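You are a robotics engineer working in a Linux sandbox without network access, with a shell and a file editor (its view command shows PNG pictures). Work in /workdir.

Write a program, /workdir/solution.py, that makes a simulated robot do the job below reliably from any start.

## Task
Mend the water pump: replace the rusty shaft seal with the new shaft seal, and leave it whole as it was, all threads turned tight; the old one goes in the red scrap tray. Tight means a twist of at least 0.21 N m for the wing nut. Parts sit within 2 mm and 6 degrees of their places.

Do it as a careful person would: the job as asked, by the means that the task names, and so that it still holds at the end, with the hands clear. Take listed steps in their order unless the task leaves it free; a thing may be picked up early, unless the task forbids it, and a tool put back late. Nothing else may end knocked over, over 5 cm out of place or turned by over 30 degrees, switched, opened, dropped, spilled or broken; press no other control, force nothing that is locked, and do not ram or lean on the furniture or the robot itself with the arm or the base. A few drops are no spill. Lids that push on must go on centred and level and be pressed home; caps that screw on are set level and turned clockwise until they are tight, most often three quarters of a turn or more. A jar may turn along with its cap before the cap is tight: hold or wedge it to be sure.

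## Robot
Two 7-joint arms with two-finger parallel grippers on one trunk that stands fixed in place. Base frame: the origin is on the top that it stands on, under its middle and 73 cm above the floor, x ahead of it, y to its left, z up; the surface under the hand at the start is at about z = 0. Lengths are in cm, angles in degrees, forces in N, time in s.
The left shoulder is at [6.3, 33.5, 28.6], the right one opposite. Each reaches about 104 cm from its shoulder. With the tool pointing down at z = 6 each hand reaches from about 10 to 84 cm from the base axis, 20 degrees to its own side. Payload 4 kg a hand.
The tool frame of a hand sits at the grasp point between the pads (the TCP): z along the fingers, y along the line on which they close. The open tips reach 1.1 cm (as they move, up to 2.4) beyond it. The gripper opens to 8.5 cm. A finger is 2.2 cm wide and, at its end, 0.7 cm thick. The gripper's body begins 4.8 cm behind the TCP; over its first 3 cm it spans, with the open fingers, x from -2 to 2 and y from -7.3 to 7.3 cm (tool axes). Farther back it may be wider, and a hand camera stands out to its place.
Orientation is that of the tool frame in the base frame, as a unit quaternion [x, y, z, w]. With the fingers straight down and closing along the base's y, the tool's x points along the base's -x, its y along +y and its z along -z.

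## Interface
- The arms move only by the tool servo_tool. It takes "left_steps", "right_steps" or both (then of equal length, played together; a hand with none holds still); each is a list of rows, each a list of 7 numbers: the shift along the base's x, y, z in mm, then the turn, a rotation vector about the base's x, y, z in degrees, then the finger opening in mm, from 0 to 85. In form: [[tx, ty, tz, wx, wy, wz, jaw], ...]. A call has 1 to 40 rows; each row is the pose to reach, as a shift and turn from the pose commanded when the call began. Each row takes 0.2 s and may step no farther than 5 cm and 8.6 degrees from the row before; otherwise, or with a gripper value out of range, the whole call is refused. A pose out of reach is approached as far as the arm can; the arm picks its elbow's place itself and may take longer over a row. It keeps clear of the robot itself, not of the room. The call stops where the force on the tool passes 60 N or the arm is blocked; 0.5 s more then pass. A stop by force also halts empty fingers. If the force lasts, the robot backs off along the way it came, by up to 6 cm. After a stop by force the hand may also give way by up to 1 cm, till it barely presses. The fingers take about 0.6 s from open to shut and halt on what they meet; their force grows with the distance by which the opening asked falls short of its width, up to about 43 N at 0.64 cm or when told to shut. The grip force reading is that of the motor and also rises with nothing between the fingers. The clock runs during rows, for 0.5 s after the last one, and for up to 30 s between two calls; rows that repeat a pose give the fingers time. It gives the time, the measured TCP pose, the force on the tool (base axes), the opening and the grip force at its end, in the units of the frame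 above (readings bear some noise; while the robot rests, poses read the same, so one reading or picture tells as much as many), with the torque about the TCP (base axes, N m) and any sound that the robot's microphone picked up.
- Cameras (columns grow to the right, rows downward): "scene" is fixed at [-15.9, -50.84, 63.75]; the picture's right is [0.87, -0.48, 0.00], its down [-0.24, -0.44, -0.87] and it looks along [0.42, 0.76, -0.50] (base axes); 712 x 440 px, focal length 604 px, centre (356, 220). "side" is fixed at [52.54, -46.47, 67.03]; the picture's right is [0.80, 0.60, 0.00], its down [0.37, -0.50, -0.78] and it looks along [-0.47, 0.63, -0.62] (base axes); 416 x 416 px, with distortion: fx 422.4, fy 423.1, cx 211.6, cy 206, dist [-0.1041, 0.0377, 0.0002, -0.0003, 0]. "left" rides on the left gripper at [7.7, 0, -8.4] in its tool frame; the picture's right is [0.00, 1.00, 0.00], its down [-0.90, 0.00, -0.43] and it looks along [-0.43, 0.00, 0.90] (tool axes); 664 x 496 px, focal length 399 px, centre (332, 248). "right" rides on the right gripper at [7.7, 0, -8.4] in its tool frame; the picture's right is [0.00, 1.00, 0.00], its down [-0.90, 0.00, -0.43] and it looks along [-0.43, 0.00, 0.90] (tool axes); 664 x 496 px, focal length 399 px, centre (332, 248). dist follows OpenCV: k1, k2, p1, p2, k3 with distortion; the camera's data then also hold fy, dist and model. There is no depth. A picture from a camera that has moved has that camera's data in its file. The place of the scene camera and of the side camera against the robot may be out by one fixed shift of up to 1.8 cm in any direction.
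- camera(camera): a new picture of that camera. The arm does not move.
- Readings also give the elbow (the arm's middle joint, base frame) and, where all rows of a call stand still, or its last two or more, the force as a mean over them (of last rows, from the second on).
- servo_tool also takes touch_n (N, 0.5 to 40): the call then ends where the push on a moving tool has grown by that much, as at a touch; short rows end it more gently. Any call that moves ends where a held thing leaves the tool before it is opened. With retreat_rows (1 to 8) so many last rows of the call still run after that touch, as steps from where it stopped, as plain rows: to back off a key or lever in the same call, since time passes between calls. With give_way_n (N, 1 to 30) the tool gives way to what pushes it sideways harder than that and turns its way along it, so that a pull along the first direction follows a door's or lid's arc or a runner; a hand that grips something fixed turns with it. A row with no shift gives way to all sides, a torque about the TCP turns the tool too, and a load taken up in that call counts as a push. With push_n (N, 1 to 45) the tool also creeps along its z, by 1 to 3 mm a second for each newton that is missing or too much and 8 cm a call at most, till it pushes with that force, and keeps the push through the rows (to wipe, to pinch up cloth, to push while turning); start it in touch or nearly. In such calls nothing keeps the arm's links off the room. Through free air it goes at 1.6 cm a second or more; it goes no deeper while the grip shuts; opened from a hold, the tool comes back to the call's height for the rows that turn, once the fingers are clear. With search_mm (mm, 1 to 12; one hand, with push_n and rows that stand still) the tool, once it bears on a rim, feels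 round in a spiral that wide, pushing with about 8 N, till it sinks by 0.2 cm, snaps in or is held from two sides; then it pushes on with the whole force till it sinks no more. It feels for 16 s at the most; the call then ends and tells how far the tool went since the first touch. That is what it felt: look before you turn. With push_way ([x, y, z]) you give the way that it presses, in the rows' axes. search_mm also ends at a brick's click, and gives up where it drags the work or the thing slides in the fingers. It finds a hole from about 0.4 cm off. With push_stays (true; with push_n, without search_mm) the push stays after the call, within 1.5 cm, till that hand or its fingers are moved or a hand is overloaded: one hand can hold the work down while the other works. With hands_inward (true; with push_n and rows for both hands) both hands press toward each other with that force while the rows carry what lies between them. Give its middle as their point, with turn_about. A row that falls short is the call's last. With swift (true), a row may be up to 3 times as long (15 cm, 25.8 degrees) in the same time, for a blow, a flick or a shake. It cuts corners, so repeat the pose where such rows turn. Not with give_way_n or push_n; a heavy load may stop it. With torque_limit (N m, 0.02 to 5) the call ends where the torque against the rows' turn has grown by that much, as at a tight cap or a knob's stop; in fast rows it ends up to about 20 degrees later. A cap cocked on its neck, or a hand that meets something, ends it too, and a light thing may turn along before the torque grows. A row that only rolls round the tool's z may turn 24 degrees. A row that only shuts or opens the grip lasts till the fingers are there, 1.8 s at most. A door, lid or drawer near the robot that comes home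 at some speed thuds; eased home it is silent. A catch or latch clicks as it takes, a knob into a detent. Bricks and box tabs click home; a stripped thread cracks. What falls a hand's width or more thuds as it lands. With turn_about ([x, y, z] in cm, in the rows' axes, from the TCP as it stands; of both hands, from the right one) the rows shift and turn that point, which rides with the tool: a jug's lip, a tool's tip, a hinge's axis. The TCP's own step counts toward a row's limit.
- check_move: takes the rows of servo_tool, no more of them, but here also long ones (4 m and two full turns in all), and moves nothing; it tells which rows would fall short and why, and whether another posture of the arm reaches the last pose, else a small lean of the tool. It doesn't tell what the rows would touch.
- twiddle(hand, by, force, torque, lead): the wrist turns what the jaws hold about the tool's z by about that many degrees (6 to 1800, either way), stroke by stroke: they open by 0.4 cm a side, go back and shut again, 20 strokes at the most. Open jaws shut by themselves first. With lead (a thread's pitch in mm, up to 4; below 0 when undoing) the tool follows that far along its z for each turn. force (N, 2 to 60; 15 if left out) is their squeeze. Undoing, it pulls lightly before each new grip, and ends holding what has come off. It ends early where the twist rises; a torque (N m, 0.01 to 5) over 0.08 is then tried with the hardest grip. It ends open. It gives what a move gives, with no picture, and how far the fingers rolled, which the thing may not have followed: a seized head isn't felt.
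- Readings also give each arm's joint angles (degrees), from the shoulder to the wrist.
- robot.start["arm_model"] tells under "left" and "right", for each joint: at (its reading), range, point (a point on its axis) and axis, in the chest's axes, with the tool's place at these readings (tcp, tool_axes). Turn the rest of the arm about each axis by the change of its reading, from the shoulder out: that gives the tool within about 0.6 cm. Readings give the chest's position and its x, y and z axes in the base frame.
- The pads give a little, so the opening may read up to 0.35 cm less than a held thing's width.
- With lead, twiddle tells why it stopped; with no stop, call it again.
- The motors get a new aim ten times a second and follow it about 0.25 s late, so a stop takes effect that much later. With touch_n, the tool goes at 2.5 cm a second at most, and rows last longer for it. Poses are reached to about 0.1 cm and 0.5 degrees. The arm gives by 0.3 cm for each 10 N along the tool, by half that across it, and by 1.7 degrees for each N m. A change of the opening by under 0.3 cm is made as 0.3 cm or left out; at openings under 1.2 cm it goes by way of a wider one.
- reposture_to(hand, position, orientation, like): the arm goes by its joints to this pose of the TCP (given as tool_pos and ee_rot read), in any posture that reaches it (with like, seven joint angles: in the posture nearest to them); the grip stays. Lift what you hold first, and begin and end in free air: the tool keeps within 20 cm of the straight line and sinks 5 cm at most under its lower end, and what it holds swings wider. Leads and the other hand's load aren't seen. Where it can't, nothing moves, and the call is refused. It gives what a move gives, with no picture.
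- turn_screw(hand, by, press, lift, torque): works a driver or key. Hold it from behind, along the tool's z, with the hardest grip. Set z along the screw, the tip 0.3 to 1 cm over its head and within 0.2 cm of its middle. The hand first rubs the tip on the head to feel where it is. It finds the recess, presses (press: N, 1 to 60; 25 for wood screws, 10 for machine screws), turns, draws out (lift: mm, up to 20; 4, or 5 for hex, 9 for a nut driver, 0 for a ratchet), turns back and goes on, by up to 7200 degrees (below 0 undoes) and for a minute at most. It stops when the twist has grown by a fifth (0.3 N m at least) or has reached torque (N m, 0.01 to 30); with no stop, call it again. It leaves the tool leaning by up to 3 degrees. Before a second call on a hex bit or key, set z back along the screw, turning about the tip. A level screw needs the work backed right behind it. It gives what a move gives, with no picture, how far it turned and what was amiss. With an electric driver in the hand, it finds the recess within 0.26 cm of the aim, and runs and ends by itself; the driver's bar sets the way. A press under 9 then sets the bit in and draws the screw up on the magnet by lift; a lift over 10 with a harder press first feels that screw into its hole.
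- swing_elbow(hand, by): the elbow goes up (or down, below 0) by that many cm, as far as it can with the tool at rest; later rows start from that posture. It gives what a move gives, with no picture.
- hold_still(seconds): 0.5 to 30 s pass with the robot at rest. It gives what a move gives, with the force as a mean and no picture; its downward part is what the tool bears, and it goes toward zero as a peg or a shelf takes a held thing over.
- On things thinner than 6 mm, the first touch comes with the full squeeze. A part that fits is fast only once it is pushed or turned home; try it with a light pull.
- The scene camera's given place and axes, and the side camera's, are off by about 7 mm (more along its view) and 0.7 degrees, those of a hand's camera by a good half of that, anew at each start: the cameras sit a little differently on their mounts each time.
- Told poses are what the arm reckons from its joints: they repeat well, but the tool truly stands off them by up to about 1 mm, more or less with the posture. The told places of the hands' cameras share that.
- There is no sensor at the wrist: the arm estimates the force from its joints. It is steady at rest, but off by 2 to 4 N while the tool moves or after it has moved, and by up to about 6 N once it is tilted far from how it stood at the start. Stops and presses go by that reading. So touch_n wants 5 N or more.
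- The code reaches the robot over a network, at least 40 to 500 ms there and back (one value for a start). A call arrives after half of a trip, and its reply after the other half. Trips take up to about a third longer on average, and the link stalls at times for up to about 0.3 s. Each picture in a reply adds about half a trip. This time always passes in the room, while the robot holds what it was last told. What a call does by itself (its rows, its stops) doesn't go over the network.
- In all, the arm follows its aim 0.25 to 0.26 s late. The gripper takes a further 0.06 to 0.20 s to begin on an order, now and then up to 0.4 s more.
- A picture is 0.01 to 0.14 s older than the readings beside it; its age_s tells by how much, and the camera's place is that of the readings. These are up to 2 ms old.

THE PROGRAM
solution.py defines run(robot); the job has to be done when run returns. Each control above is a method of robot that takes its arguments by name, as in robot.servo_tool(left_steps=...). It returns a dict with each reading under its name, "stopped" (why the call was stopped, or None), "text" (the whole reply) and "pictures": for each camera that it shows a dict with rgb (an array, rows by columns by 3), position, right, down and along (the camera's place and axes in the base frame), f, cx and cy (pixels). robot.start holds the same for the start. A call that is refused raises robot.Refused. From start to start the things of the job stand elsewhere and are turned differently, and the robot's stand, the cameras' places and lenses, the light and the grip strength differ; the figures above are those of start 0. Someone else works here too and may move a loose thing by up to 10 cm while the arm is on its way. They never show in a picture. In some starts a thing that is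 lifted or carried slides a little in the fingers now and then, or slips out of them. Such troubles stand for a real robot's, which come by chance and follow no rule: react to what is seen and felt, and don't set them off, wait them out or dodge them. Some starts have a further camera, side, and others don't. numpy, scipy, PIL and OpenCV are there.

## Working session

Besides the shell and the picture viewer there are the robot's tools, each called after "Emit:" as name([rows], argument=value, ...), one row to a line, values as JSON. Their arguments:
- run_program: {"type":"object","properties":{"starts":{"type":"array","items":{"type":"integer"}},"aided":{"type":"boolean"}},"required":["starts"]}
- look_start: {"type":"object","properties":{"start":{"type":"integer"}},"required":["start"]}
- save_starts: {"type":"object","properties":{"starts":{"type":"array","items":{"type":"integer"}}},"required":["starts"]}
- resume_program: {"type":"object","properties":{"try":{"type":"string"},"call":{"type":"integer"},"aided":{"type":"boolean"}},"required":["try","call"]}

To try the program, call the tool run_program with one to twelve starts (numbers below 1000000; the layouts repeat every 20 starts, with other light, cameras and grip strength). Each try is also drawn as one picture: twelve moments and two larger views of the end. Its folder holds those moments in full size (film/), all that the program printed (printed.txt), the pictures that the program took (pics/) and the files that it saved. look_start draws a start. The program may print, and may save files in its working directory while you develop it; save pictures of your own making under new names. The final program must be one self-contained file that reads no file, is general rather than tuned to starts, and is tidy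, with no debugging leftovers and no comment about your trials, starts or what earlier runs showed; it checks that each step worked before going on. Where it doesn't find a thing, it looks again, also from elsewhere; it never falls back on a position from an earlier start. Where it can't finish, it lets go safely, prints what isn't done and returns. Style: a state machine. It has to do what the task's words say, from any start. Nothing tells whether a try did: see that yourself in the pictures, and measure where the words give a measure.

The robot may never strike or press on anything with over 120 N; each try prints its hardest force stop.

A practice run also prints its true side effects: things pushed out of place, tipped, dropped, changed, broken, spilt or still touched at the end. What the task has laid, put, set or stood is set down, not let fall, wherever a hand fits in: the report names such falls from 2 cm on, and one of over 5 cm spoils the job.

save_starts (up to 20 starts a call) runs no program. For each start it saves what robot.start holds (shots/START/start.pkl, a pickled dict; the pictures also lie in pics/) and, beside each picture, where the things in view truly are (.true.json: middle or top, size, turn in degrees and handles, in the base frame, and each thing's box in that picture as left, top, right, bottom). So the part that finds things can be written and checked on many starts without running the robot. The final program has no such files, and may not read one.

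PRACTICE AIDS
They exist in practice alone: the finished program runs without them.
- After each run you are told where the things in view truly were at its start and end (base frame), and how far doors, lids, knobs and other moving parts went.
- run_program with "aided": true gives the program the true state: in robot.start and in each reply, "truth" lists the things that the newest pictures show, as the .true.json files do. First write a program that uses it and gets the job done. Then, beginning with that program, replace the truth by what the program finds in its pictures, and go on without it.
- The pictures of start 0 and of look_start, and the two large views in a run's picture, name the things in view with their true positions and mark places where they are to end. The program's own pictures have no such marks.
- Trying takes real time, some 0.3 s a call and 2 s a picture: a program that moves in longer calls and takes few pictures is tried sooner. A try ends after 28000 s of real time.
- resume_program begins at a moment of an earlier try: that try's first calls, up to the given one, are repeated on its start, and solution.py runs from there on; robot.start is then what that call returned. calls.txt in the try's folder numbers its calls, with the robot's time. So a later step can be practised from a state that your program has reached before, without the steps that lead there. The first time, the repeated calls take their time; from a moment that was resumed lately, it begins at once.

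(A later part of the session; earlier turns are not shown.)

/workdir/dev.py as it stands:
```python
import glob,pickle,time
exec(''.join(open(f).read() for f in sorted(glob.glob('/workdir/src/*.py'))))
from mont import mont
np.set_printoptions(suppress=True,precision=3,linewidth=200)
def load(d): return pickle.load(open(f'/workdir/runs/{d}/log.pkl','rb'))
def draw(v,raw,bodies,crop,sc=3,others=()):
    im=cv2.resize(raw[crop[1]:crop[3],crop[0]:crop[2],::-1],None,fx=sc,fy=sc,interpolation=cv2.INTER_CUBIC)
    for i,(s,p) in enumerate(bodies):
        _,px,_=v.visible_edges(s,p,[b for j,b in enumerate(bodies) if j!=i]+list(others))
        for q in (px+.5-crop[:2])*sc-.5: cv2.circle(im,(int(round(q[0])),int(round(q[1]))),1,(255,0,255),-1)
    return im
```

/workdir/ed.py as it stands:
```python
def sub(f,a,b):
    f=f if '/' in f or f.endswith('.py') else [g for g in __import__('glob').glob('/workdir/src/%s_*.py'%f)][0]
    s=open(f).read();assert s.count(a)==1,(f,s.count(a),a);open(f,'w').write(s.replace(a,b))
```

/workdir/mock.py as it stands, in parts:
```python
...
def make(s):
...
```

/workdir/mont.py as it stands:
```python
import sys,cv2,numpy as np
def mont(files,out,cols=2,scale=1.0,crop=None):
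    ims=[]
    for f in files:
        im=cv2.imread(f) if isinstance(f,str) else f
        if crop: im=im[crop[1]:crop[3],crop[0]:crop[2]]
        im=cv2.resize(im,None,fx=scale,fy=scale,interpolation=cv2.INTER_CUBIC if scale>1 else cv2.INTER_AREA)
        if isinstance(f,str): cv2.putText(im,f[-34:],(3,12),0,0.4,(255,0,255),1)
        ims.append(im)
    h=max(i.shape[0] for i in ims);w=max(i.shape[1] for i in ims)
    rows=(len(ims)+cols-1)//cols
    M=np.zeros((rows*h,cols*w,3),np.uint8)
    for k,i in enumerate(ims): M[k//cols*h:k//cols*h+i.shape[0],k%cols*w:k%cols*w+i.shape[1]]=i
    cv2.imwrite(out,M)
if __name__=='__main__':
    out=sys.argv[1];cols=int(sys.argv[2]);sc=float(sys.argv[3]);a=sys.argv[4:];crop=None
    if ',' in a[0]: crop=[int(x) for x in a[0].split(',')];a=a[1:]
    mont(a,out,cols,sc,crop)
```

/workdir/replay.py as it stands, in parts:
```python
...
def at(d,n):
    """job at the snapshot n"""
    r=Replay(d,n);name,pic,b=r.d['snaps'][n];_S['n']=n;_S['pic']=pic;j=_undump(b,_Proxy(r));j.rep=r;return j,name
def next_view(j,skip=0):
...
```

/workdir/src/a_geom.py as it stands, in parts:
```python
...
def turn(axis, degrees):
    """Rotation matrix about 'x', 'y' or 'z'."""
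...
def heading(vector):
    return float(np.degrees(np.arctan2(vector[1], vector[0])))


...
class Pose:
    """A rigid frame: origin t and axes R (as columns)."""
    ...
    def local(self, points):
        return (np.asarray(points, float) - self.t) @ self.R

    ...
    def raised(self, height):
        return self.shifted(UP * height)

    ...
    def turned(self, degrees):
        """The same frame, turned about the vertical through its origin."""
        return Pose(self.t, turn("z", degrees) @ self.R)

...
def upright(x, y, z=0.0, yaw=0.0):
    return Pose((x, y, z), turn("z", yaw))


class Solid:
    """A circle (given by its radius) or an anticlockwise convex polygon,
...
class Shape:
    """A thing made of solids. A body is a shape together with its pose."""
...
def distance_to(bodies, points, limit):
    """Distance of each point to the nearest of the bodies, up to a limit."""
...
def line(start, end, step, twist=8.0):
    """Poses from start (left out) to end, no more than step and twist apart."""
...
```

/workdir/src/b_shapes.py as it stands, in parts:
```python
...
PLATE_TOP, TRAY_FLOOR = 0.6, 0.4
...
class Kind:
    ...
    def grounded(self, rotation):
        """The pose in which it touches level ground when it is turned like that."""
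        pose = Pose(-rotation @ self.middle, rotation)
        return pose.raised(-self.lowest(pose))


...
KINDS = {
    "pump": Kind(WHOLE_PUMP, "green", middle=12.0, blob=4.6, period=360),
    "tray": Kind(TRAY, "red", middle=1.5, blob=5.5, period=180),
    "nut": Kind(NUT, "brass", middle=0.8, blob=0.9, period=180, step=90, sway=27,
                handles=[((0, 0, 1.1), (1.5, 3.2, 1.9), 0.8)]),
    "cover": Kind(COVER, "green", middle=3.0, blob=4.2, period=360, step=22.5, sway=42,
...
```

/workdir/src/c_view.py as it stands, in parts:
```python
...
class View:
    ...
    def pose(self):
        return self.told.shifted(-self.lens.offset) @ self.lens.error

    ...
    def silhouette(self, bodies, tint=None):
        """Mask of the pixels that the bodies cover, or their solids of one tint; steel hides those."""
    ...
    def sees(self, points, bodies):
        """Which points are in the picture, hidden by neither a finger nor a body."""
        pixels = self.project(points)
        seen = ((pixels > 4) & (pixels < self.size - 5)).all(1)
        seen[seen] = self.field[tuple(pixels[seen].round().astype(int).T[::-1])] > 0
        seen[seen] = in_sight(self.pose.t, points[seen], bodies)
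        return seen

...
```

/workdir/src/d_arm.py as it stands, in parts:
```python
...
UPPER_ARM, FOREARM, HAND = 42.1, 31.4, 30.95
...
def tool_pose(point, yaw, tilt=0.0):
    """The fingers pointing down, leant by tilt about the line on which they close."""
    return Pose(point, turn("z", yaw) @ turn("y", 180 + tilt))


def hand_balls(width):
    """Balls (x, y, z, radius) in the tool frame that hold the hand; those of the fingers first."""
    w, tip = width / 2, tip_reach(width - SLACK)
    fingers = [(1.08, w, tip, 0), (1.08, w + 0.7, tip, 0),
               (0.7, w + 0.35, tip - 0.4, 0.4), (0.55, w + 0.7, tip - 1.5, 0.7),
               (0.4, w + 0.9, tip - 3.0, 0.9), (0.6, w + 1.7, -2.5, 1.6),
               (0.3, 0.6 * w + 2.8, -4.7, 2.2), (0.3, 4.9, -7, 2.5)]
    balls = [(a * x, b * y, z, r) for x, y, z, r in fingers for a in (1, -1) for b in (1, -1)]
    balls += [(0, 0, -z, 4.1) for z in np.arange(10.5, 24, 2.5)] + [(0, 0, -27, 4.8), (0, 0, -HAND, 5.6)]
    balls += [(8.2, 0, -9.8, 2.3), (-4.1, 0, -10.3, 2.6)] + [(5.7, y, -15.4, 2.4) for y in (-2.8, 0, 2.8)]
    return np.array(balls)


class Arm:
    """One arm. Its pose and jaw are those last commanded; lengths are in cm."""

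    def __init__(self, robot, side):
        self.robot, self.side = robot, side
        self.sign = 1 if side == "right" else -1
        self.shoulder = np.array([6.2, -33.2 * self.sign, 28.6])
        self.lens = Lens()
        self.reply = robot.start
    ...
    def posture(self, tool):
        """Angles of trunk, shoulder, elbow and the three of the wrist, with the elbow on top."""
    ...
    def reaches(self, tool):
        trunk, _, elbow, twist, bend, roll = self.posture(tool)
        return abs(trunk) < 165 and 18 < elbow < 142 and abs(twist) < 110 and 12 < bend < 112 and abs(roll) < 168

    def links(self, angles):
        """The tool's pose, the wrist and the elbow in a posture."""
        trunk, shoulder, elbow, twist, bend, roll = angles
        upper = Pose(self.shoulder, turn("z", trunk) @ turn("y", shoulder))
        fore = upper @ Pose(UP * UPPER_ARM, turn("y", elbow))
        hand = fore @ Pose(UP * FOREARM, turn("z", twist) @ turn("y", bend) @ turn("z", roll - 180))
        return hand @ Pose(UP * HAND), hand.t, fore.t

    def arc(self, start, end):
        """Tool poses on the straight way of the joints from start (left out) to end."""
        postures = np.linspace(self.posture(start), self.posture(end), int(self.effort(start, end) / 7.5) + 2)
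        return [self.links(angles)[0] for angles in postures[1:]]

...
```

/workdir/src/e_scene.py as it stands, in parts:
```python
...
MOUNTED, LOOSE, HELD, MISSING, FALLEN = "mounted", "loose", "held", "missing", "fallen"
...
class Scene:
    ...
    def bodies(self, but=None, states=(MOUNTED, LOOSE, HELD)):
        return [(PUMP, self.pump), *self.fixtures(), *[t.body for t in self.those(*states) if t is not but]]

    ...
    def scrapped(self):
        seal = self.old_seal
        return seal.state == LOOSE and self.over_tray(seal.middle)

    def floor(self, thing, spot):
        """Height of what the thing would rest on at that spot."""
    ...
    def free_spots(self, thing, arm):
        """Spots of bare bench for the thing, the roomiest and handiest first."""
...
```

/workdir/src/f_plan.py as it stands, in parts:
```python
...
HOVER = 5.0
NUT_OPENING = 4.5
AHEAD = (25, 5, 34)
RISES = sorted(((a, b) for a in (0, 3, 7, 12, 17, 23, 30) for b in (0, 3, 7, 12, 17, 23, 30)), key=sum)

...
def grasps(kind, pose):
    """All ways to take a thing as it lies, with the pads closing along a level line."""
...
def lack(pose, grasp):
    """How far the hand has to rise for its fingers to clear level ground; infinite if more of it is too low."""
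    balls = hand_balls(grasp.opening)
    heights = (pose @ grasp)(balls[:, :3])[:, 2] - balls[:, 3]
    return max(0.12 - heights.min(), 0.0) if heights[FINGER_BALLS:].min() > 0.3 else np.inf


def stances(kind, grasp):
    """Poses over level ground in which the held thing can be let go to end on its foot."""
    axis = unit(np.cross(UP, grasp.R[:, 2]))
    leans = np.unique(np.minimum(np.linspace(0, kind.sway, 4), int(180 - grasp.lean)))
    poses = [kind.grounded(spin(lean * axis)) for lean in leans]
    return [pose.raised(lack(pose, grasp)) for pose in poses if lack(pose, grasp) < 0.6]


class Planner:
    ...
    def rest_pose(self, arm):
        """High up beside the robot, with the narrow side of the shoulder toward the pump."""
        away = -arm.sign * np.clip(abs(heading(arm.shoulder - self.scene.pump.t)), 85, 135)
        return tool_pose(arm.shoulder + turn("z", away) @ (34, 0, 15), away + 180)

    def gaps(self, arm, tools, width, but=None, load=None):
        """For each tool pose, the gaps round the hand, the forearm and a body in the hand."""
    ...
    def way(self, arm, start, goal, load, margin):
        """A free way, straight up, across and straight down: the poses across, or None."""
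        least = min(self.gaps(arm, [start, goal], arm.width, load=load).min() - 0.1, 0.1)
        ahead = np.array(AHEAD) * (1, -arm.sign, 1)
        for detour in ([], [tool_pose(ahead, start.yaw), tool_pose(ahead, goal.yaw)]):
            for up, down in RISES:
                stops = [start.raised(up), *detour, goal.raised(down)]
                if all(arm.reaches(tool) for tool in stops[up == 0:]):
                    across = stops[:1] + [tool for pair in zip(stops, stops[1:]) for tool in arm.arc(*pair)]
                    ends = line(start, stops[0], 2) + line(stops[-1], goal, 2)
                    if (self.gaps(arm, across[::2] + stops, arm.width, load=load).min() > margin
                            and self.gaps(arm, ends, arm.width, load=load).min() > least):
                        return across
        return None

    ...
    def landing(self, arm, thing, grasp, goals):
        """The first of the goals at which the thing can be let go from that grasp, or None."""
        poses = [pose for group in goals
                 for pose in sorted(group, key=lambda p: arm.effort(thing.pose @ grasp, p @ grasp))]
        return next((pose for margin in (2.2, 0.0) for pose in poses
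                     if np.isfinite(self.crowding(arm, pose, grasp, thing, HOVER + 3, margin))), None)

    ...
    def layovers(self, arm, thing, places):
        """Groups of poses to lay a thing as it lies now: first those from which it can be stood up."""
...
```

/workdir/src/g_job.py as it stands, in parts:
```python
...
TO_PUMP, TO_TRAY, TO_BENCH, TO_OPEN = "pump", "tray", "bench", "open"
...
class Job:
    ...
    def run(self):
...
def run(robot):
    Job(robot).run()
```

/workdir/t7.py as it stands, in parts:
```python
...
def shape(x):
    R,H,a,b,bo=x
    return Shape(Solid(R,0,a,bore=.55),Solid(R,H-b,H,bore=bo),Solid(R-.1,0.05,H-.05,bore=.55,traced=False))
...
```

```bash
cd /workdir && cat > t9.py <<'E'
from dev import *
d=load('019_start3');ims=[];files=sorted(f for f in glob.glob('runs/019_start3/pics/*_right.png') if '/000_' not in f);k=0
for name,a,r in d['log']:
    if name!='camera': last=r;continue
    p=r['pictures']['right'];im=cv2.imread(files[k]);k+=1
    C=Pose(p['position'],np.c_[p['right'],p['down'],p['along']])
    tool=Pose(last['left_tool_pos'],Rotation.from_quat(last['left_ee_rot']).as_matrix())
    B=hand_balls(3.9);q=C.local(tool(B[:,:3]));uv=q[:,:2]/q[:,2:]*p['f']+(p['cx'],p['cy'])
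    im=cv2.resize((255*(im/255)**.6).astype(np.uint8),None,fx=2,fy=2,interpolation=cv2.INTER_CUBIC)
    for b,u,z in list(zip(B,uv,q[:,2])): cv2.circle(im,tuple((u*2).round().astype(int)),int(b[3]*p['f']/z*2),(0,0,255),1)
    ims.append(im[230:900,330:1000])
mont(ims,'v/a.png',2)
E
python3 t9.py
```

```text
(no output)
```

View /workdir/v/a.png

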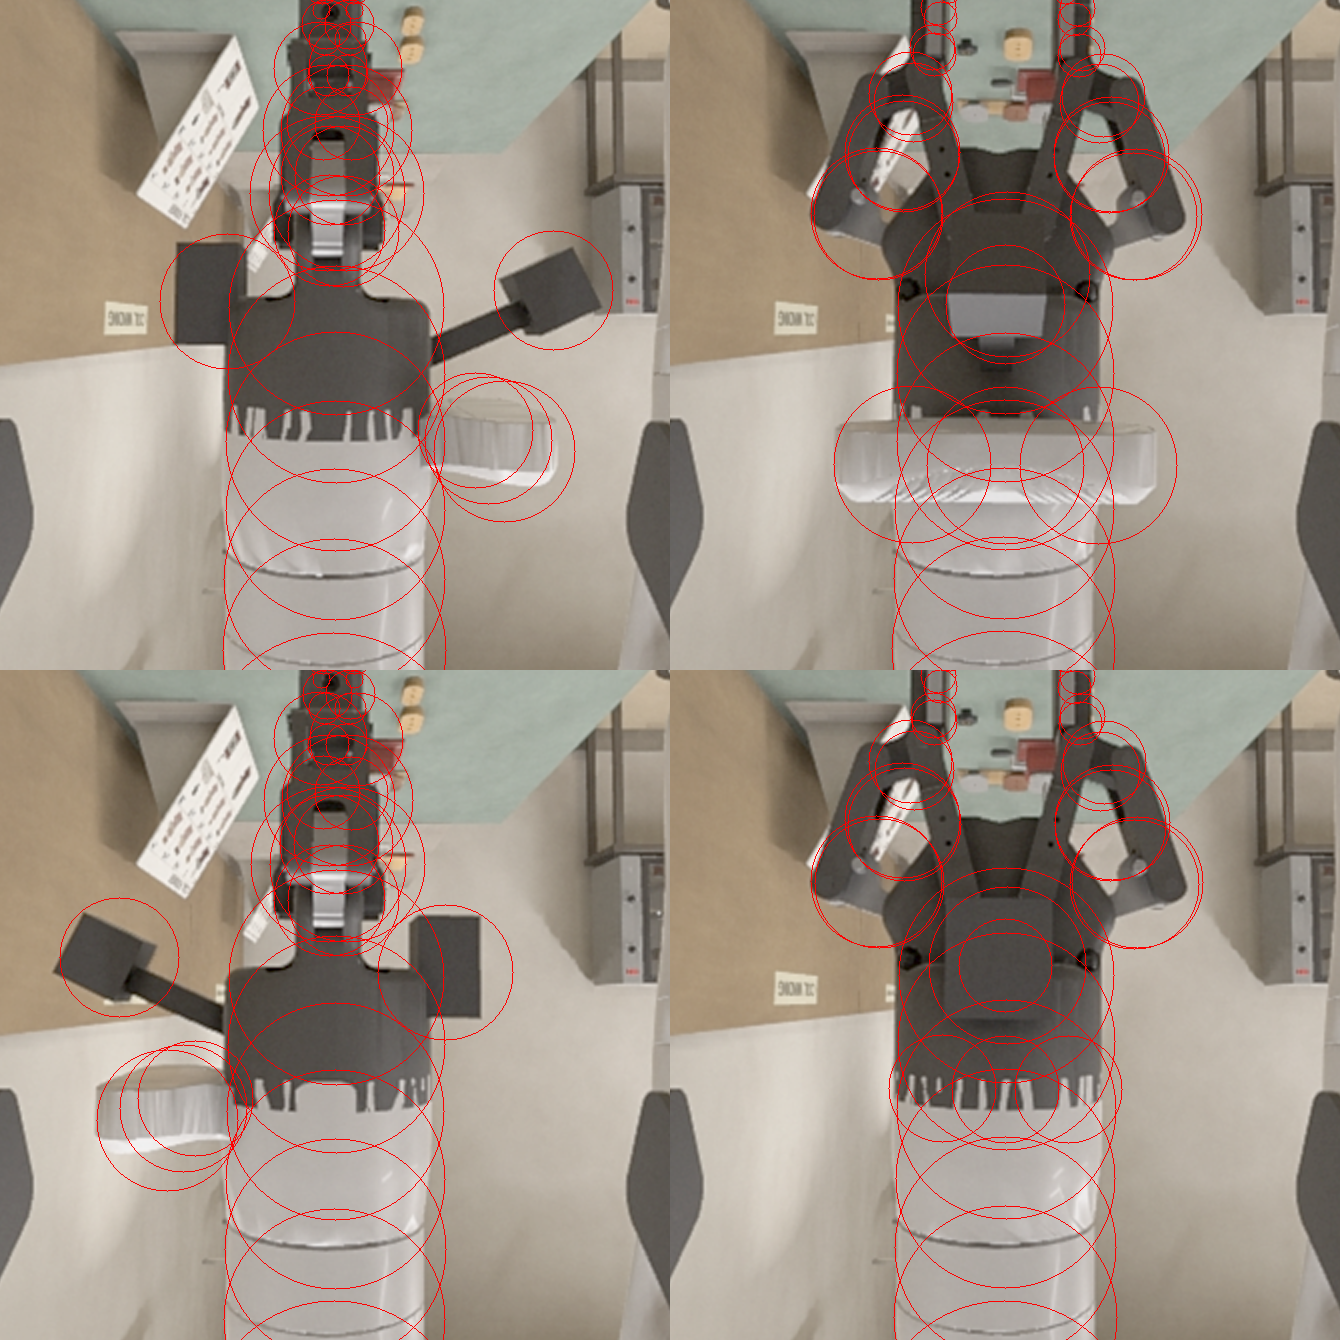

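```bash
cd /workdir && python3 - <<'E'
from ed import sub
s=open('src/d_arm.py').read();a,b=s.index('    fingers = [(1.08'),s.index('class Arm:')
s=s[:a]+'''    finger = [(1.08, w, tip, 0), (1.08, w + 0.7, tip, 0), (0.7, w + 0.35, tip - 0.4, 0.4),
              (0.55, w + 0.7, tip - 1.5, 0.7), (0.4, w + 0.9, tip - 3.0, 0.9), (0.4, w + 1.85, -2.8, 1.6),
              (0.3, 0.6 * w + 3.1, -4.7, 2.0), (0.3, 4.8, -7, 2.2)]
    fingers = [(a * x, b * y, z, r) for x, y, z, r in finger for a in (1, -1) for b in (1, -1)]
    barrel = [(0, 0, -z, 4) for z in np.arange(10.5, 25, 2)] + [(0, 0, -27, 4.8), (0, 0, -HAND, 5.6)]
    plug = [*product([-4.4], (-0.7, 0.7), (-9.1, -10.9), [1.15]), *product([-5.4], (-1.6, 1.6), (-8.2, -11.8), [0.1])]
    cameras = [(8, y, -10, 2.05) for y in (-0.6, 0.6)] + [(6.2, y, -15.3, 1.75) for y in np.linspace(-3.4, 3.4, 5)]
    return np.array(fingers + barrel + plug + cameras)


'''+s[b:]
open('src/d_arm.py','w').write(s)
E
cat > t10.py <<'E'
from replay import *
d='018_start127';S=pickle.load(open(f'runs/{d}/log.pkl','rb'))['snaps'];j,name=at(d,sorted(S)[1]);ims=[]
for k in range(40):
    try: v=next_view(j)
    except Exception: break
    if v.sees(np.array([(6,-33,1.),(6,-33,8)]),[]).all():
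        im=v.raw[...,::-1].copy()
        for r,c in ((4.6,(0,0,255)),):
            m=v.silhouette([(Shape(Solid(r,0,14)),upright(6,-33))]);cv2.drawContours(im,cv2.findContours(m,0,1)[0],-1,c,1)
        ims.append(im)
print(len(ims));mont(ims[::max(1,len(ims)//4)][:4],'v/a.png',2)
E
python3 t10.py
```

```text
3
```

View /workdir/v/a.png

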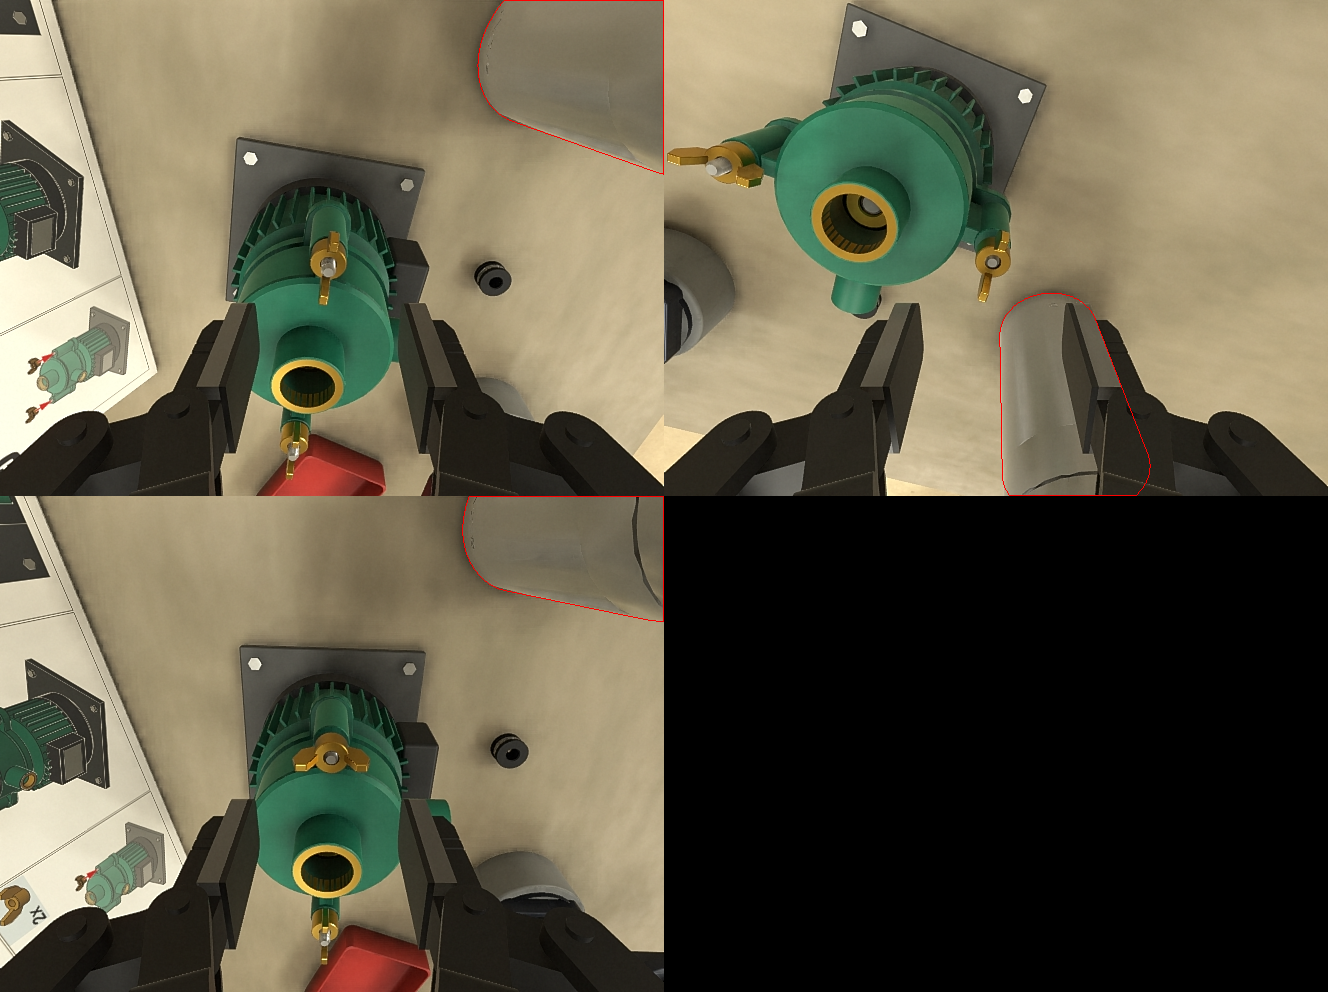

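```bash
cd /workdir && python3 - <<'E'
from ed import sub
sub('e','Solid(4.9, 0, 33)','Solid(4.7, 0, 33)')
sub('e','Solid(5.3, -7.3, 7.3,','Solid(5, -7, 7,')
sub('f','rise=HOVER, margin=0.0)','rise=HOVER, margin=0.2)')
sub('f','for margin in (2.2, 0.0)','for margin in (2.4, 0.4)')
sub('f','for m in (1.8, 0.9, 0.05)','for m in (2.2, 1.3, 0.4)')
E
python3 mock.py 6 | tail -1; cat > t5.py <<'E'
from mock import *
j=make(6);sc=j.scene;th=sc.new_seal;P=j.planner
for t in (*sc.nuts,sc.cover,sc.impeller,sc.old_seal): t.state=MISSING
arm=j.arms[0];o=[]
for g in grasps(th.kind,th.pose):
    tool=th.pose@g
    if g.awkwardness<40 and arm.reaches(tool):
        G=j.planner.gaps(arm,[tool.raised(h) for h in np.linspace(0,5,4)],g.opening).min(0)
        if G.min()>.08: o.append((round(G[32:].min(),2),G[32:].argmin()+32,round(tool.yaw),round(180-tool.lean),round(g.awkwardness)))
print(arm.side,'|'.join(' '.join(map(str,x)) for x in sorted(o)[::-1][:14]))
for arm,start in ((j.arms[1],tool_pose((30,6,7),-132,-39)),(j.arms[1],tool_pose((30,6,7),-132,39)),(j.arms[0],tool_pose((30,6,7),90))):
    r=P.rest_pose(arm);print(arm.side,r.t,arm.posture(r),arm.posture(start),arm.reaches(r),arm.reaches(start),P.way(arm,start,r,None,.4) is not None,P.way(arm,r,start,None,.4) is not None)
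    G=P.gaps(arm,arm.arc(start.raised(20),r),4);print(G.min(1).round(1),G.argmin(1))
E
python3 t5.py
```

```text
    fir>b(l 5,-13 y-20 t0) sec>b(l 33,14 y140 t0) cov>b(l 34,29 y172 t0) imp>b(l 26,-33 y90 t0) rus>t(l 17,3 y98 t0) new>b(r 30,6 y-132 t39) t516 cpu31
left 0.36 32 -142 0 15|0.36 32 -150 0 15|0.27 51 -98 0 25|0.19 51 -98 0 20|0.18 41 -158 0 25|0.14 51 -135 0 25|0.12 51 -142 0 25|0.1 50 -150 0 25|0.09 32 -142 0 25
right [-14.879 -59.878  43.6  ] [-128.313    3.88    78.899    0.      97.22    -0.   ] [55.541 64.341 55.821  4.791 98.565  6.589] True True False False
[  2.    0.5   0.2   0.3  -0.6  -2.4  -4.1  -5.5  -6.8  -7.8  -8.7  -9.3  -9.7 -10.  -10.   -9.8  -9.5  -8.9  -8.2  -7.3  -6.2  -4.9  -3.5  -2.   -0.3   1.6   3.4   3.4   3.4   3.4   3.4   3.4   3.4
   3.4   3.4   3.4   3.4   3.4   3.4   3.4   3.4   3.4   3.4   3.4   3.4   3.4   3.4   3.4   3.4   3.4   3.4   3.4   3.4   3.4   3.4   3.4   3.4] [28 30 26 20 41 41 41 41 41 41 41 41 41 41 41 41 41 41 41 41 41 41 41 41 41 41 41 41 41 41 41 41 41 41 41 41 41 41 41 41 41 41 41 41 41 41 41 41 41 41 41 41 41 41 41 41 41]
right [-14.879 -59.878  43.6  ] [-128.313    3.88    78.899    0.      97.22    -0.   ] [  66.469   36.603  139.992 -160.066   35.784  178.156] True False True True
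[ 2.8  0.9 -0.2 -0.1 -0.1  0.1  0.2  0.1  0.4  0.5  0.9  0.8  0.9  1.2  0.9  0.9  0.9  0.9  1.   2.2  3.4  3.4  3.4  3.3  2.7  2.7  2.3  2.5  2.8  3.   3.2  3.4  3.4  3.4  3.4  3.4  3.4  3.4  3.4
  3.4  3.4  3.4  3.4  3.4  3.4  3.4  3.4  3.4  3.4  3.4  3.4  3.4  3.4  3.4  3.4  3.4  3.4  3.4  3.4  3.4] [12  8  8 10 15 19 21 23 25 27 22 22 22 20 18 14 23 19 13 13 41 41 41  6  2  3  7  7  7  7  7 41 41 41 41 41 41 41 41 41 41 41 41 41 41 41 41 41 41 41 41 41 41 41 41 41 41 41 41 41]
left [-2.201 66.146 43.6  ] [104.304   3.88   78.899   0.     97.22    0.   ] [-48.814  29.409 121.075   0.     29.516  41.186] True True True True
[3.4 3.4 3.4 3.4 3.4 3.4 3.4 3.4 3.4 3.4 3.4 3.4 3.4 3.4 3.4 3.4 3.4 3.4 3.4 3.4 3.4 3.4 3.4 3.4 3.4 3.4 3.4 3.4 3.4 3.4 3.4 3.4 3.4 3.4 3.4 3.4 3.4 3.4 3.4 3.4 3.4 3.4 3.4 3.4 3.4 3.4] [41 41 41 41 41 41 41 41 41 41 41 41 41 41 41 41 41 41 41 41 41 41 41 41 41 41 41 41 41 41 41 41 41 41 41 41 41 41 41 41 41 41 41 41 41 41]
```

```bash
cd /workdir && python3 - <<'E'
from ed import sub
sub('f','AHEAD = (25, 5, 34)\n','')
sub('f','''        ahead = np.array(AHEAD) * (1, -arm.sign, 1)
        for detour in ([], [tool_pose(ahead, start.yaw), tool_pose(ahead, goal.yaw)]):
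''','''        for detour in ([], [arm.drawn_in(*arm.posture(tool)[[0, 5]]) for tool in (start, goal)]):
''')
sub('f','''        away = -arm.sign * np.clip(abs(heading(arm.shoulder - self.scene.pump.t)), 85, 135)
        return tool_pose(arm.shoulder + turn("z", away) @ (34, 0, 15), away + 180)
''','''        return arm.drawn_in(-arm.sign * np.clip(abs(heading(arm.shoulder - self.scene.pump.t)), 85, 135), 0)
''')
sub('d','''    def arc(self, start, end):''','''    def drawn_in(self, trunk, roll):
        """The tool's pose with the upper arm upright and the hand hanging high over the bench."""
        return self.links((trunk, 4, 79, 0, 97, roll))[0]

    def arc(self, start, end):''')
E
python3 mock.py 6 | cut -c1-250
cat > mc.py <<'E'
"""mc.py first last: fallen things, kinematic test"""
from mock import *
import io,contextlib
def case(seed):
    g=np.random.default_rng(seed);j=make(seed%20);sc=j.scene
    name,lean=[('nut',92),('nut',92),('nut',110),('nut',25),('nut',0),('new_seal',90),('new_seal',0),('old_seal',90),('impeller',180),('impeller',138),('impeller',8),('cover',90),('cover',180),('cover',137),('cover',6)][g.integers(15)]
    th=sc.nuts[0] if name=='nut' else getattr(sc,name)
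    class Done(Exception): pass
    ch=j.choose;phase=[0]
    def choose():
        nxt=ch()
        if phase[0]==0 and j.thing is th and nxt==j.plan:
            phase[0]=1;j.trace.clear();th.state=HELD
            while 1:
                a=g.uniform(0,6.28);p=sc.pump((0,0,0))+g.uniform(6,20)*np.array([np.cos(a),np.sin(a),0])
                spin_=g.uniform(-20,20) if name=='nut' and lean>60 else g.uniform(0,360)
                if name=='cover' and lean==90: spin_=g.choice([0,20,-20,135,-135])
                pose=upright(*p[:2],sc.floor(th,p),g.uniform(0,360))@th.kind.grounded(turn('y',lean)@turn('z',spin_))
                if distance_to(sc.bodies(th),pose(th.kind.shape.corners),1).min()>-.01: break
            th.pose,th.state=pose,LOOSE;j.info='%s l%d at %s (pump%+.0f%+.0f)'%(name,lean,p[:2].round(),*(p-sc.pump.t)[:2]);j.t0=time.time();return choose
        if phase[0]==1:
            if name=='old_seal':
                if sc.scrapped(): raise Done()
            elif not th.astray:
                j.thing,j.target=th,TO_PUMP
                if th.state==MOUNTED: raise Done()
                if name=='impeller' or name=='cover': sc.old_seal.state=MISSING
                return j.plan
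        return nxt
    j.choose=j.survey=choose;o=io.StringIO()
    with contextlib.redirect_stdout(o):
        try: j.run();ok='FAIL'
        except Done: ok='ok'
    msgs=Counter(l[:60] for l in o.getvalue().split('\n') if l and not l.startswith('Not done'))
    print(seed,ok,getattr(j,'info','?'),' '.join(t[3:] for t in j.trace)[:130],'cpu%.0f'%(time.time()-getattr(j,'t0',0)),dict(msgs) or '',flush=True)
    return j
if __name__=='__main__':
    a=sys.argv[1:]
    for s in (range(*map(int,a[0].split(':'))) if ':' in a[0] else map(int,a)): case(s)
E
timeout 500 python3 mc.py 0:25 > /tmp/m1 2>&1 & timeout 500 python3 mc.py 25:50 > /tmp/m2 2>&1; wait; cat /tmp/m1 /tmp/m2 | cut -c1-250
```

```text
6 [ 19. -17.] [ 14.9 -25.6] [array([  5., 200.]), array([  9., 204.])] The first wing nut took a twist of 0.50 N m.
The second wing nut took a twist of 0.50 N m.
The pump is mended.
    fir>b(l 5,-13 y-20 t0) sec>b(l 33,14 y140 t0) cov>b(l 34,29 y172 t0) imp>b(l 26,-33 y90 t0) rus>t(l 17,3 y98 t0) new>p(l 19,-17 y-122 t0) imp>p(l 19,-17 y158 t0) cov>p(l 19,-17 y158 t0) fir>p(l 19,-23 y10 t0) sec>p(l 19,-11 y14 t0) t924 cpu10
0 FAIL cover l180 at [9. 6.] (pump-15+13) >o(l 28,-35 y124 t20) >o(l 28,-35 y-46 t35) >o(l 28,-35 y-46 t45) >o(l 28,-35 y-46 t45) >o(l 28,-35 y-46 t45) >o(l 28,-35 y-46 t45 cpu261 {'carry: there is no free way': 1, 'Giving up: could not bring the cov
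1 ok old_seal l90 at [8. 1.] (pump-16+8) >t(l 15,12 y-7 t20) cpu1 
25 ok old_seal l90 at [ 33. -12.] (pump+9+0) >t(l 18,14 y108 t5) cpu1 
26 FAIL cover l180 at [  5. -21.] (pump-14-4) >o(l 34,29 y139 t5) >o(l 34,29 y49 t50) >o(l 34,29 y69 t50) >o(l 34,29 y69 t50) >o(l 34,29 y49 t50) >o(l 34,29 y49 t50) >o(l 34,29 cpu273 {'approach: there is no free way': 1, 'Giving up: could not bring 
27 ok nut l92 at [ 30. -21.] (pump+11-4) >b(l 25,5 y33 t54) >p(l 19,-23 y10 t0) cpu1 
28 ok impeller l138 at [ 37. -18.] (pump+13-11) >o(l 34,-26 y78 t5) >b(l 28,-31 y-112 t41) >p(l 24,-7 y-22 t0) cpu8 
29 ok cover l6 at [ 16. -13.] (pump-13-1) >b(l 26,-32 y28 t2) >p(l 29,-12 y-90 t0) cpu3 
30 FAIL nut l92 at [22. -4.] (pump-7+3)  cpu5 {'Giving up: no hand can get at the first wing nut.': 1}
31 ok impeller l180 at [43. -6.] (pump+14+6) >b(l 7,-17 y-20 t67) >p(l 29,-12 y158 t0) cpu10 
32 FAIL cover l137 at [ 34. -23.] (pump+10-6)  cpu8 {'Giving up: no hand can get at the cover.': 1}
33 ok cover l137 at [  7. -20.] (pump-17-8) >o(l 32,28 y-118 t10) >b(l 34,25 y-92 t60) >p(l 24,-12 y135 t0) cpu14 
34 ok nut l92 at [ 31. -14.] (pump+7-7) >o(l 8,-17 y-6 t10) >b(l 9,-17 y154 t38) >p(l 24,-13 y-161 t0) cpu5 
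35 ok nut l92 at [ 11. -12.] (pump-18+5) >b(l 14,-7 y-158 t38) >p(l 29,-23 y20 t0) cpu1 
36 ok new_seal l90 at [36. -4.] (pump+7+8) >b(l 40,19 y113 t62) >p(l 29,-12 y-130 t0) cpu2 
37 ok nut l110 at [10. -6.] (pump-19+6) >o(l 17,3 y-98 t25) >b(l 14,-5 y-122 t33) >p(l 29,-18 y22 t0) cpu5 
38 ok nut l25 at [29. -1.] (pump+0+16) >b(l 29,-2 y134 t18) >p(l 29,-23 y20 t0) cpu1 
39 ok cover l6 at [ 25. -28.] (pump+6-16) >b(l 34,33 y140 t1) >p(l 19,-12 y-180 t0) cpu2 
40 ok impeller l180 at [ 17. -25.] (pump-7-18) >o(l 7,-13 y-38 t50) >o(l 8,-20 y-18 t60) >b(l 28,-31 y-35 t52) >p(l 24,-7 y-23 t0) cpu58 
41 ok impeller l138 at [ 12. -18.] (pump-12-11) >b(l 7,-13 y130 t50) >p(l 24,-7 y45 t0) cpu2 
42 ok nut l92 at [18. -9.] (pump-11+3) >o(l 30,3 y81 t25) >b(l 22,3 y-137 t38) >p(l 29,-18 y-158 t0) cpu5 
43 FAIL old_seal l90 at [35. -0.] (pump+6+2)  cpu3 {'Giving up: no hand can get at the rusty seal.': 1}
44 ok impeller l8 at [23.  5.] (pump-1+12) >b(l 7,-13 y162 t3) >p(l 24,-7 y158 t0) cpu1 
45 ok cover l137 at [  8. -15.] (pump-16-3) >o(l 35,-39 y144 t10) >b(l 33,35 y68 t49) >p(l 24,-12 y158 t0) cpu18 {'approach: there is no free way': 1}
46 ok old_seal l90 at [ 28. -12.] (pump+9+5) >t(l 16,4 y41 t1) cpu1 
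47 ok nut l92 at [ 19. -30.] (pump+0-13) >b(l 25,5 y36 t53) >p(l 19,-23 y10 t0) cpu2 
48 ok nut l92 at [ 13. -14.] (pump-11-7) >b(l 24,-22 y-8 t50) >p(l 24,-13 y19 t0) cpu6 
49 ok nut l92 at [ 19. -18.] (pump-10-6) >o(l 22,4 y-154 t35) >b(l 25,-27 y155 t65) >p(l 29,-18 y-158 t0) cpu13 {'approach: there is no free way': 2}
```

```bash
cd /workdir && cat > t5.py <<'E'
from mock import *
k=KINDS['cover'];p=k.grounded(turn('y',180));C=Counter()
for g in grasps(k,p):
    t=p@g;B=hand_balls(g.opening);own=min((distance_to([(k.shape,p)],t.raised(h)(B[:,:3]),9)-B[:,3]).min() for h in (0,1.6,3.3,5))
    if lack(p,g)==0 and abs(g.awkwardness-25-(180-g.lean))<.1 and 180-t.lean>44 and own>-.1:
        print(g.width,round(t.yaw),round(np.sign(t.R[2,0])*(180-t.lean)),round(own,2),[round(s.lean) for s in stances(k,g)],end=' | ')
E
python3 t5.py | cut -c1-3000
```

```text
2.4 0 -45 -0.09 [] | 2.4 0 45 0.44 [] | 2.4 0 50 0.44 [] | 2.4 0 55 0.44 [] | 2.4 0 60 0.43 [] | 2.4 0 65 0.4 [42] | 2.4 0 70 0.3 [42] | 2.4 0 75 0.07 [42] | 2.4 -180 -50 0.44 [42] | 2.4 -180 -45 0.44 [] | 2.4 -180 45 -0.09 [] | 1.7 90 -50 0.34 [42] | 1.7 90 -45 0.34 [42] | 1.7 -90 45 0.34 [] | 1.7 -90 50 0.34 [] | 1.7 -90 55 0.34 [42] | 1.7 -90 60 0.33 [42] | 1.7 -90 65 0.29 [42] | 1.7 -90 70 0.19 [42] | 1.7 -90 75 -0.05 [42] | 1.7 90 45 0.34 [] | 1.7 90 50 0.34 [] | 1.7 90 55 0.34 [42] | 1.7 90 60 0.33 [42] | 1.7 90 65 0.29 [42] | 1.7 90 70 0.19 [42] | 1.7 90 75 -0.05 [42] | 1.7 -90 -50 0.34 [42] | 1.7 -90 -45 0.34 [42] | 
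```

```bash
cd /workdir && python3 - <<'E'
from ed import sub
sub('f','''        onward = sorted((g for g in grasps(thing.kind, lying) if lack(lying, g) == 0 and stances(thing.kind, g)),
                        key=lambda grasp: grasp.awkwardness)[:8]
        groups = [[place @ lying for place in group] for group in places]
''','''        onward = [g for g in grasps(thing.kind, lying) if lack(lying, g) == 0 and stances(thing.kind, g)]
        onward = [g for g in onward[::len(onward) // 24 | 1]
                  if self.landing(arm, thing, g, placings(spots, stances(thing.kind, g)))]
        groups = placings(spots, [lying])
''')
sub('f','def layovers(self, arm, thing, places):','def layovers(self, arm, thing, spots):')
sub('f','''class Planner:''','''def placings(spots, poses):
    """For each pose over level ground and each spot, the group of its turns about the vertical."""
    return [[upright(*spot, yaw=yaw) @ pose for yaw in range(0, 360, 20)] for pose in poses for spot in spots]


class Planner:''')
sub('g','''        poses = stances(thing.kind, grasp)
        if self.target == TO_TRAY:
            spots = [scene.tray.pose((x, 0, TRAY_FLOOR)) for x in (0, 2.5, -2.5)]
        else:
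            spots = scene.free_spots(thing, self.main_arm) if poses or self.target == TO_OPEN else []
        places = [[upright(*spot, yaw=yaw) for yaw in yaws] for spot in spots]
        if self.target == TO_OPEN:
            return self.planner.layovers(self.main_arm, thing, places)
        return [[place @ pose for place in group] for pose in poses for group in places]
''','''        if self.target == TO_TRAY:
            spots = [scene.tray.pose((x, 0, TRAY_FLOOR)) for x in (0, 2.5, -2.5)]
        else:
            spots = scene.free_spots(thing, self.main_arm)
        if self.target == TO_OPEN:
            return self.planner.layovers(self.main_arm, thing, spots)
        return placings(spots, stances(thing.kind, grasp))
''')
sub('g','scene, thing, yaws = self.scene, self.thing, range(0, 360, 20)','scene, thing = self.scene, self.thing')
sub('g','return [[seat] if thing.kind.period else [seat.turned(yaw) for yaw in yaws]]','return [[seat]] if thing.kind.period else placings([seat.t], [Pose()])')
sub('e','len(chosen) < 6','len(chosen) < 10')
E
python3 mc.py 0 40 > /tmp/m1 2>&1 & timeout 500 python3 mc.py 26 > /tmp/m2 2>&1; wait; cat /tmp/m1 /tmp/m2 | cut -c1-250
```

```text
0 FAIL cover l180 at [9. 6.] (pump-15+13) >o(l 28,-35 y124 t20) >o(l 22,-39 y-146 t35) >o(l 34,-31 y-26 t45) cpu167 {'carry: there is no free way': 27, 'Giving up: could not carry the cover.': 1}
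40 ok impeller l180 at [ 17. -25.] (pump-7-18) >o(l 8,-20 y-18 t50) >b(l 28,-31 y-35 t52) >p(l 24,-7 y-23 t0) cpu56 
26 FAIL cover l180 at [  5. -21.] (pump-14-4) >o(l 34,29 y79 t5) cpu90 {'approach: there is no free way': 1, 'carry: there is no free way': 29, 'Giving up: could not carry the cover.': 1}
```

```bash
cd /workdir && cat > t5.py <<'E'
from mc import *
import mc
tr=Planner.travel
def t(P,arm,goal,load=None):
    try: tr(P,arm,goal,load)
    except Setback:
        o=sys.stderr;start=arm.pose;print('NOWAY',arm.side,start.t,arm.posture(start).round(),goal.t,arm.posture(goal).round(),bool(load),file=o)
        for p in (start,goal):
            G=P.gaps(arm,[p.raised(h) for h in (0,3,7,12,17,23,30)],arm.width,load=load);print('  ',[int(arm.reaches(p.raised(h))) for h in (0,3,7,12,17,23,30)],G.min(1).round(1),G.argmin(1),arm.posture(p.raised(23)).round(),file=o)
        if load: os._exit(0)
        raise
Planner.travel=t
case(int(sys.argv[1]))
E
python3 t5.py 26 2>/tmp/m1 & python3 t5.py 49; python3 t5.py 45; wait; cat /tmp/m1
```

```text
49 ok nut l92 at [ 19. -18.] (pump-10-6) >o(l 22,4 y-154 t35) >b(l 25,-27 y155 t65) >p(l 29,-18 y-158 t0) cpu21 {'approach: there is no free way': 2}
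45 ok cover l137 at [  8. -15.] (pump-16-3) >o(l 34,38 y-76 t10) >b(l 33,35 y68 t49) >p(l 24,-12 y158 t0) cpu35 {'approach: there is no free way': 1}
NOWAY left [33.    14.     7.623] [-36.  26. 126.   0.  27.   4.] [ -0.336 -16.912  10.963] [-129.   49.  112.   81.   61. -158.] False
   [1, 1, 1, 1, 1, 1, 1] [3.4 3.4 3.4 3.4 3.4 3.4 3.4] [41 41 41 41 41 41 41] [-36.   4. 103.   0.  73.   4.]
   [1, 1, 1, 1, 1, 1, 1] [1.6 1.8 2.1 1.8 1.8 0.9 0.2] [61 60 59 59 58 58 58] [-129.   23.  102.   66.   72. -121.]
NOWAY left [32.669 22.373  8.06 ] [-57.  46. 115.  36.  64.  14.] [20.481 23.627 12.438] [-126.   73.  136.   38.   64.  163.] True
   [1, 1, 1, 1, 1, 1, 1] [2.2 3.2 3.4 3.4 3.4 3.4 3.4] [159  38  41  41  41  41  41] [-57.  20. 104.  32.  96.  36.]
   [1, 1, 1, 0, 0, 0, 0] [ 2.7  1.4 -0.3  0.1  2.7  3.2  3.4] [ 31 217 217 217  31  31  41] [-126.   24.  142.   34.  100. -172.]NOWAY left [ 29.  -17.6  22.3] [-66.  37.  69.  -0.  74. -97.] [ 18.989 -18.964   7.97 ] [-82.  51.  71.  11.  69.  37.] False
   [1, 1, 1, 1, 1, 0, 0] [3.4 3.4 3.4 3.4 3.4 3.4 3.4] [41 41 41 41 41 41 41] [-66.  46.   9.  -0. 126. -97.]
   [1, 1, 1, 1, 1, 1, 0] [0.4 0.4 0.4 0.4 0.4 0.4 0.4] [41 41 41 41 41 41 41] [-82.  42.  47.  10. 103.  43.]
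NOWAY left [ 29.  -17.6  22.3] [-66.  37.  69.  -0.  74. -97.] [ 18.989 -18.964   7.97 ] [ -82.   51.   71.   11.   69. -143.] False
   [1, 1, 1, 1, 1, 0, 0] [3.4 3.4 3.4 3.4 3.4 3.4 3.4] [41 41 41 41 41 41 41] [-66.  46.   9.  -0. 126. -97.]
   [1, 1, 1, 1, 1, 1, 0] [0.4 0.4 0.4 0.4 0.4 0.4 0.4] [41 41 41 41 41 41 41] [ -82.   42.   47.   10.  103. -137.]
NOWAY left [ 25.    -27.      7.623] [-73.  56.  60.   0.  64.   7.] [  3.973 -12.97   16.036] [-99.  31.  95.  12.  57.  71.] False
   [1, 1, 1, 1, 1, 1, 0] [3.4 3.4 3.4 3.4 3.4 3.4 3.4] [ 8 41 41 41 41 41 41] [-73.  50.  29.   0. 101.   7.]
   [1, 1, 1, 1, 1, 1, 1] [2.4 2.9 3.4 3.4 3.4 3.4 3.4] [59 59 41 41 41 41 41] [-99.  22.  65.  10.  96.  78.]
```

```bash
cd /workdir && python3 - <<'E'
from ed import sub
sub('t5.py','        if load: os','''        G=P.gaps(arm,arm.arc(start.raised(23),goal.raised(17)),arm.width,load=load);print(G.min(1).round(1),G.argmin(1),file=o)
        G=P.gaps(arm,line(start,start.raised(23),2)+line(goal.raised(17),goal,2),arm.width,load=load);print(G.min(1).round(1),G.argmin(1),file=o)
        D=[start.raised(17),*[arm.drawn_in(*arm.posture(tool)[[0, 5]]) for tool in (start, goal)],goal.raised(17)]
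        for a,b in zip(D,D[1:]): G=P.gaps(arm,arm.arc(a,b),arm.width,load=load);print(G.min(1).round(1),G.argmin(1),file=o)
        if load: os''')
E
python3 t5.py 45 2>&1 | cut -c1-200
```

```text
NOWAY left [ 25.    -27.      7.623] [-73.  56.  60.   0.  64.   7.] [  3.973 -12.97   16.036] [-99.  31.  95.  12.  57.  71.] False
   [1, 1, 1, 1, 1, 1, 0] [3.4 3.4 3.4 3.4 3.4 3.4 3.4] [ 8 41 41 41 41 41 41] [-73.  50.  29.   0. 101.   7.]
   [1, 1, 1, 1, 1, 1, 1] [2.4 2.9 3.4 3.4 3.4 3.4 3.4] [59 59 41 41 41 41 41] [-99.  22.  65.  10.  96.  78.]
[ 3.4  3.4  2.7  0.8 -0.7 -1.5 -2.8 -3.1 -2.5 -1.6 -0.4  1.3  3.4  3.4  3.4  3.4  3.4] [41 41 56 56 56 51 51 50 50 52 52 52 52 41 41 41 41]
[3.4 3.4 3.4 3.4 3.4 3.4 3.4 3.4 3.4 3.4 3.4 3.4 3.4 3.4 3.4 3.4 3.4 3.4 3.1 2.7 2.4] [41 41 41 41 41 41 41 41 41 41 41 41 41 41 41 41 41 59 59 59 59]
[3.4 3.4 3.4 3.4 3.4 3.4 3.4 3.4 3.4 3.4 3.4 3.4 3.4 3.4 3.4] [41 41 41 41 41 41 41 41 41 41 41 41 41 41 41]
[ 3.4  3.4  3.4  3.4  3.4  3.4  3.4  3.4  3.4  1.8 -0.1 -2. ] [41 41 41 41 41 41 41 41 41 51 51 51]
[-0.5  0.6  1.7  3.2  3.4  3.4] [51 56 56 56 41 41]
45 ok cover l137 at [  8. -15.] (pump-16-3) >o(l 34,38 y-76 t10) >b(l 33,35 y68 t49) >p(l 24,-12 y158 t0) cpu33 {'approach: there is no free way': 1}
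```

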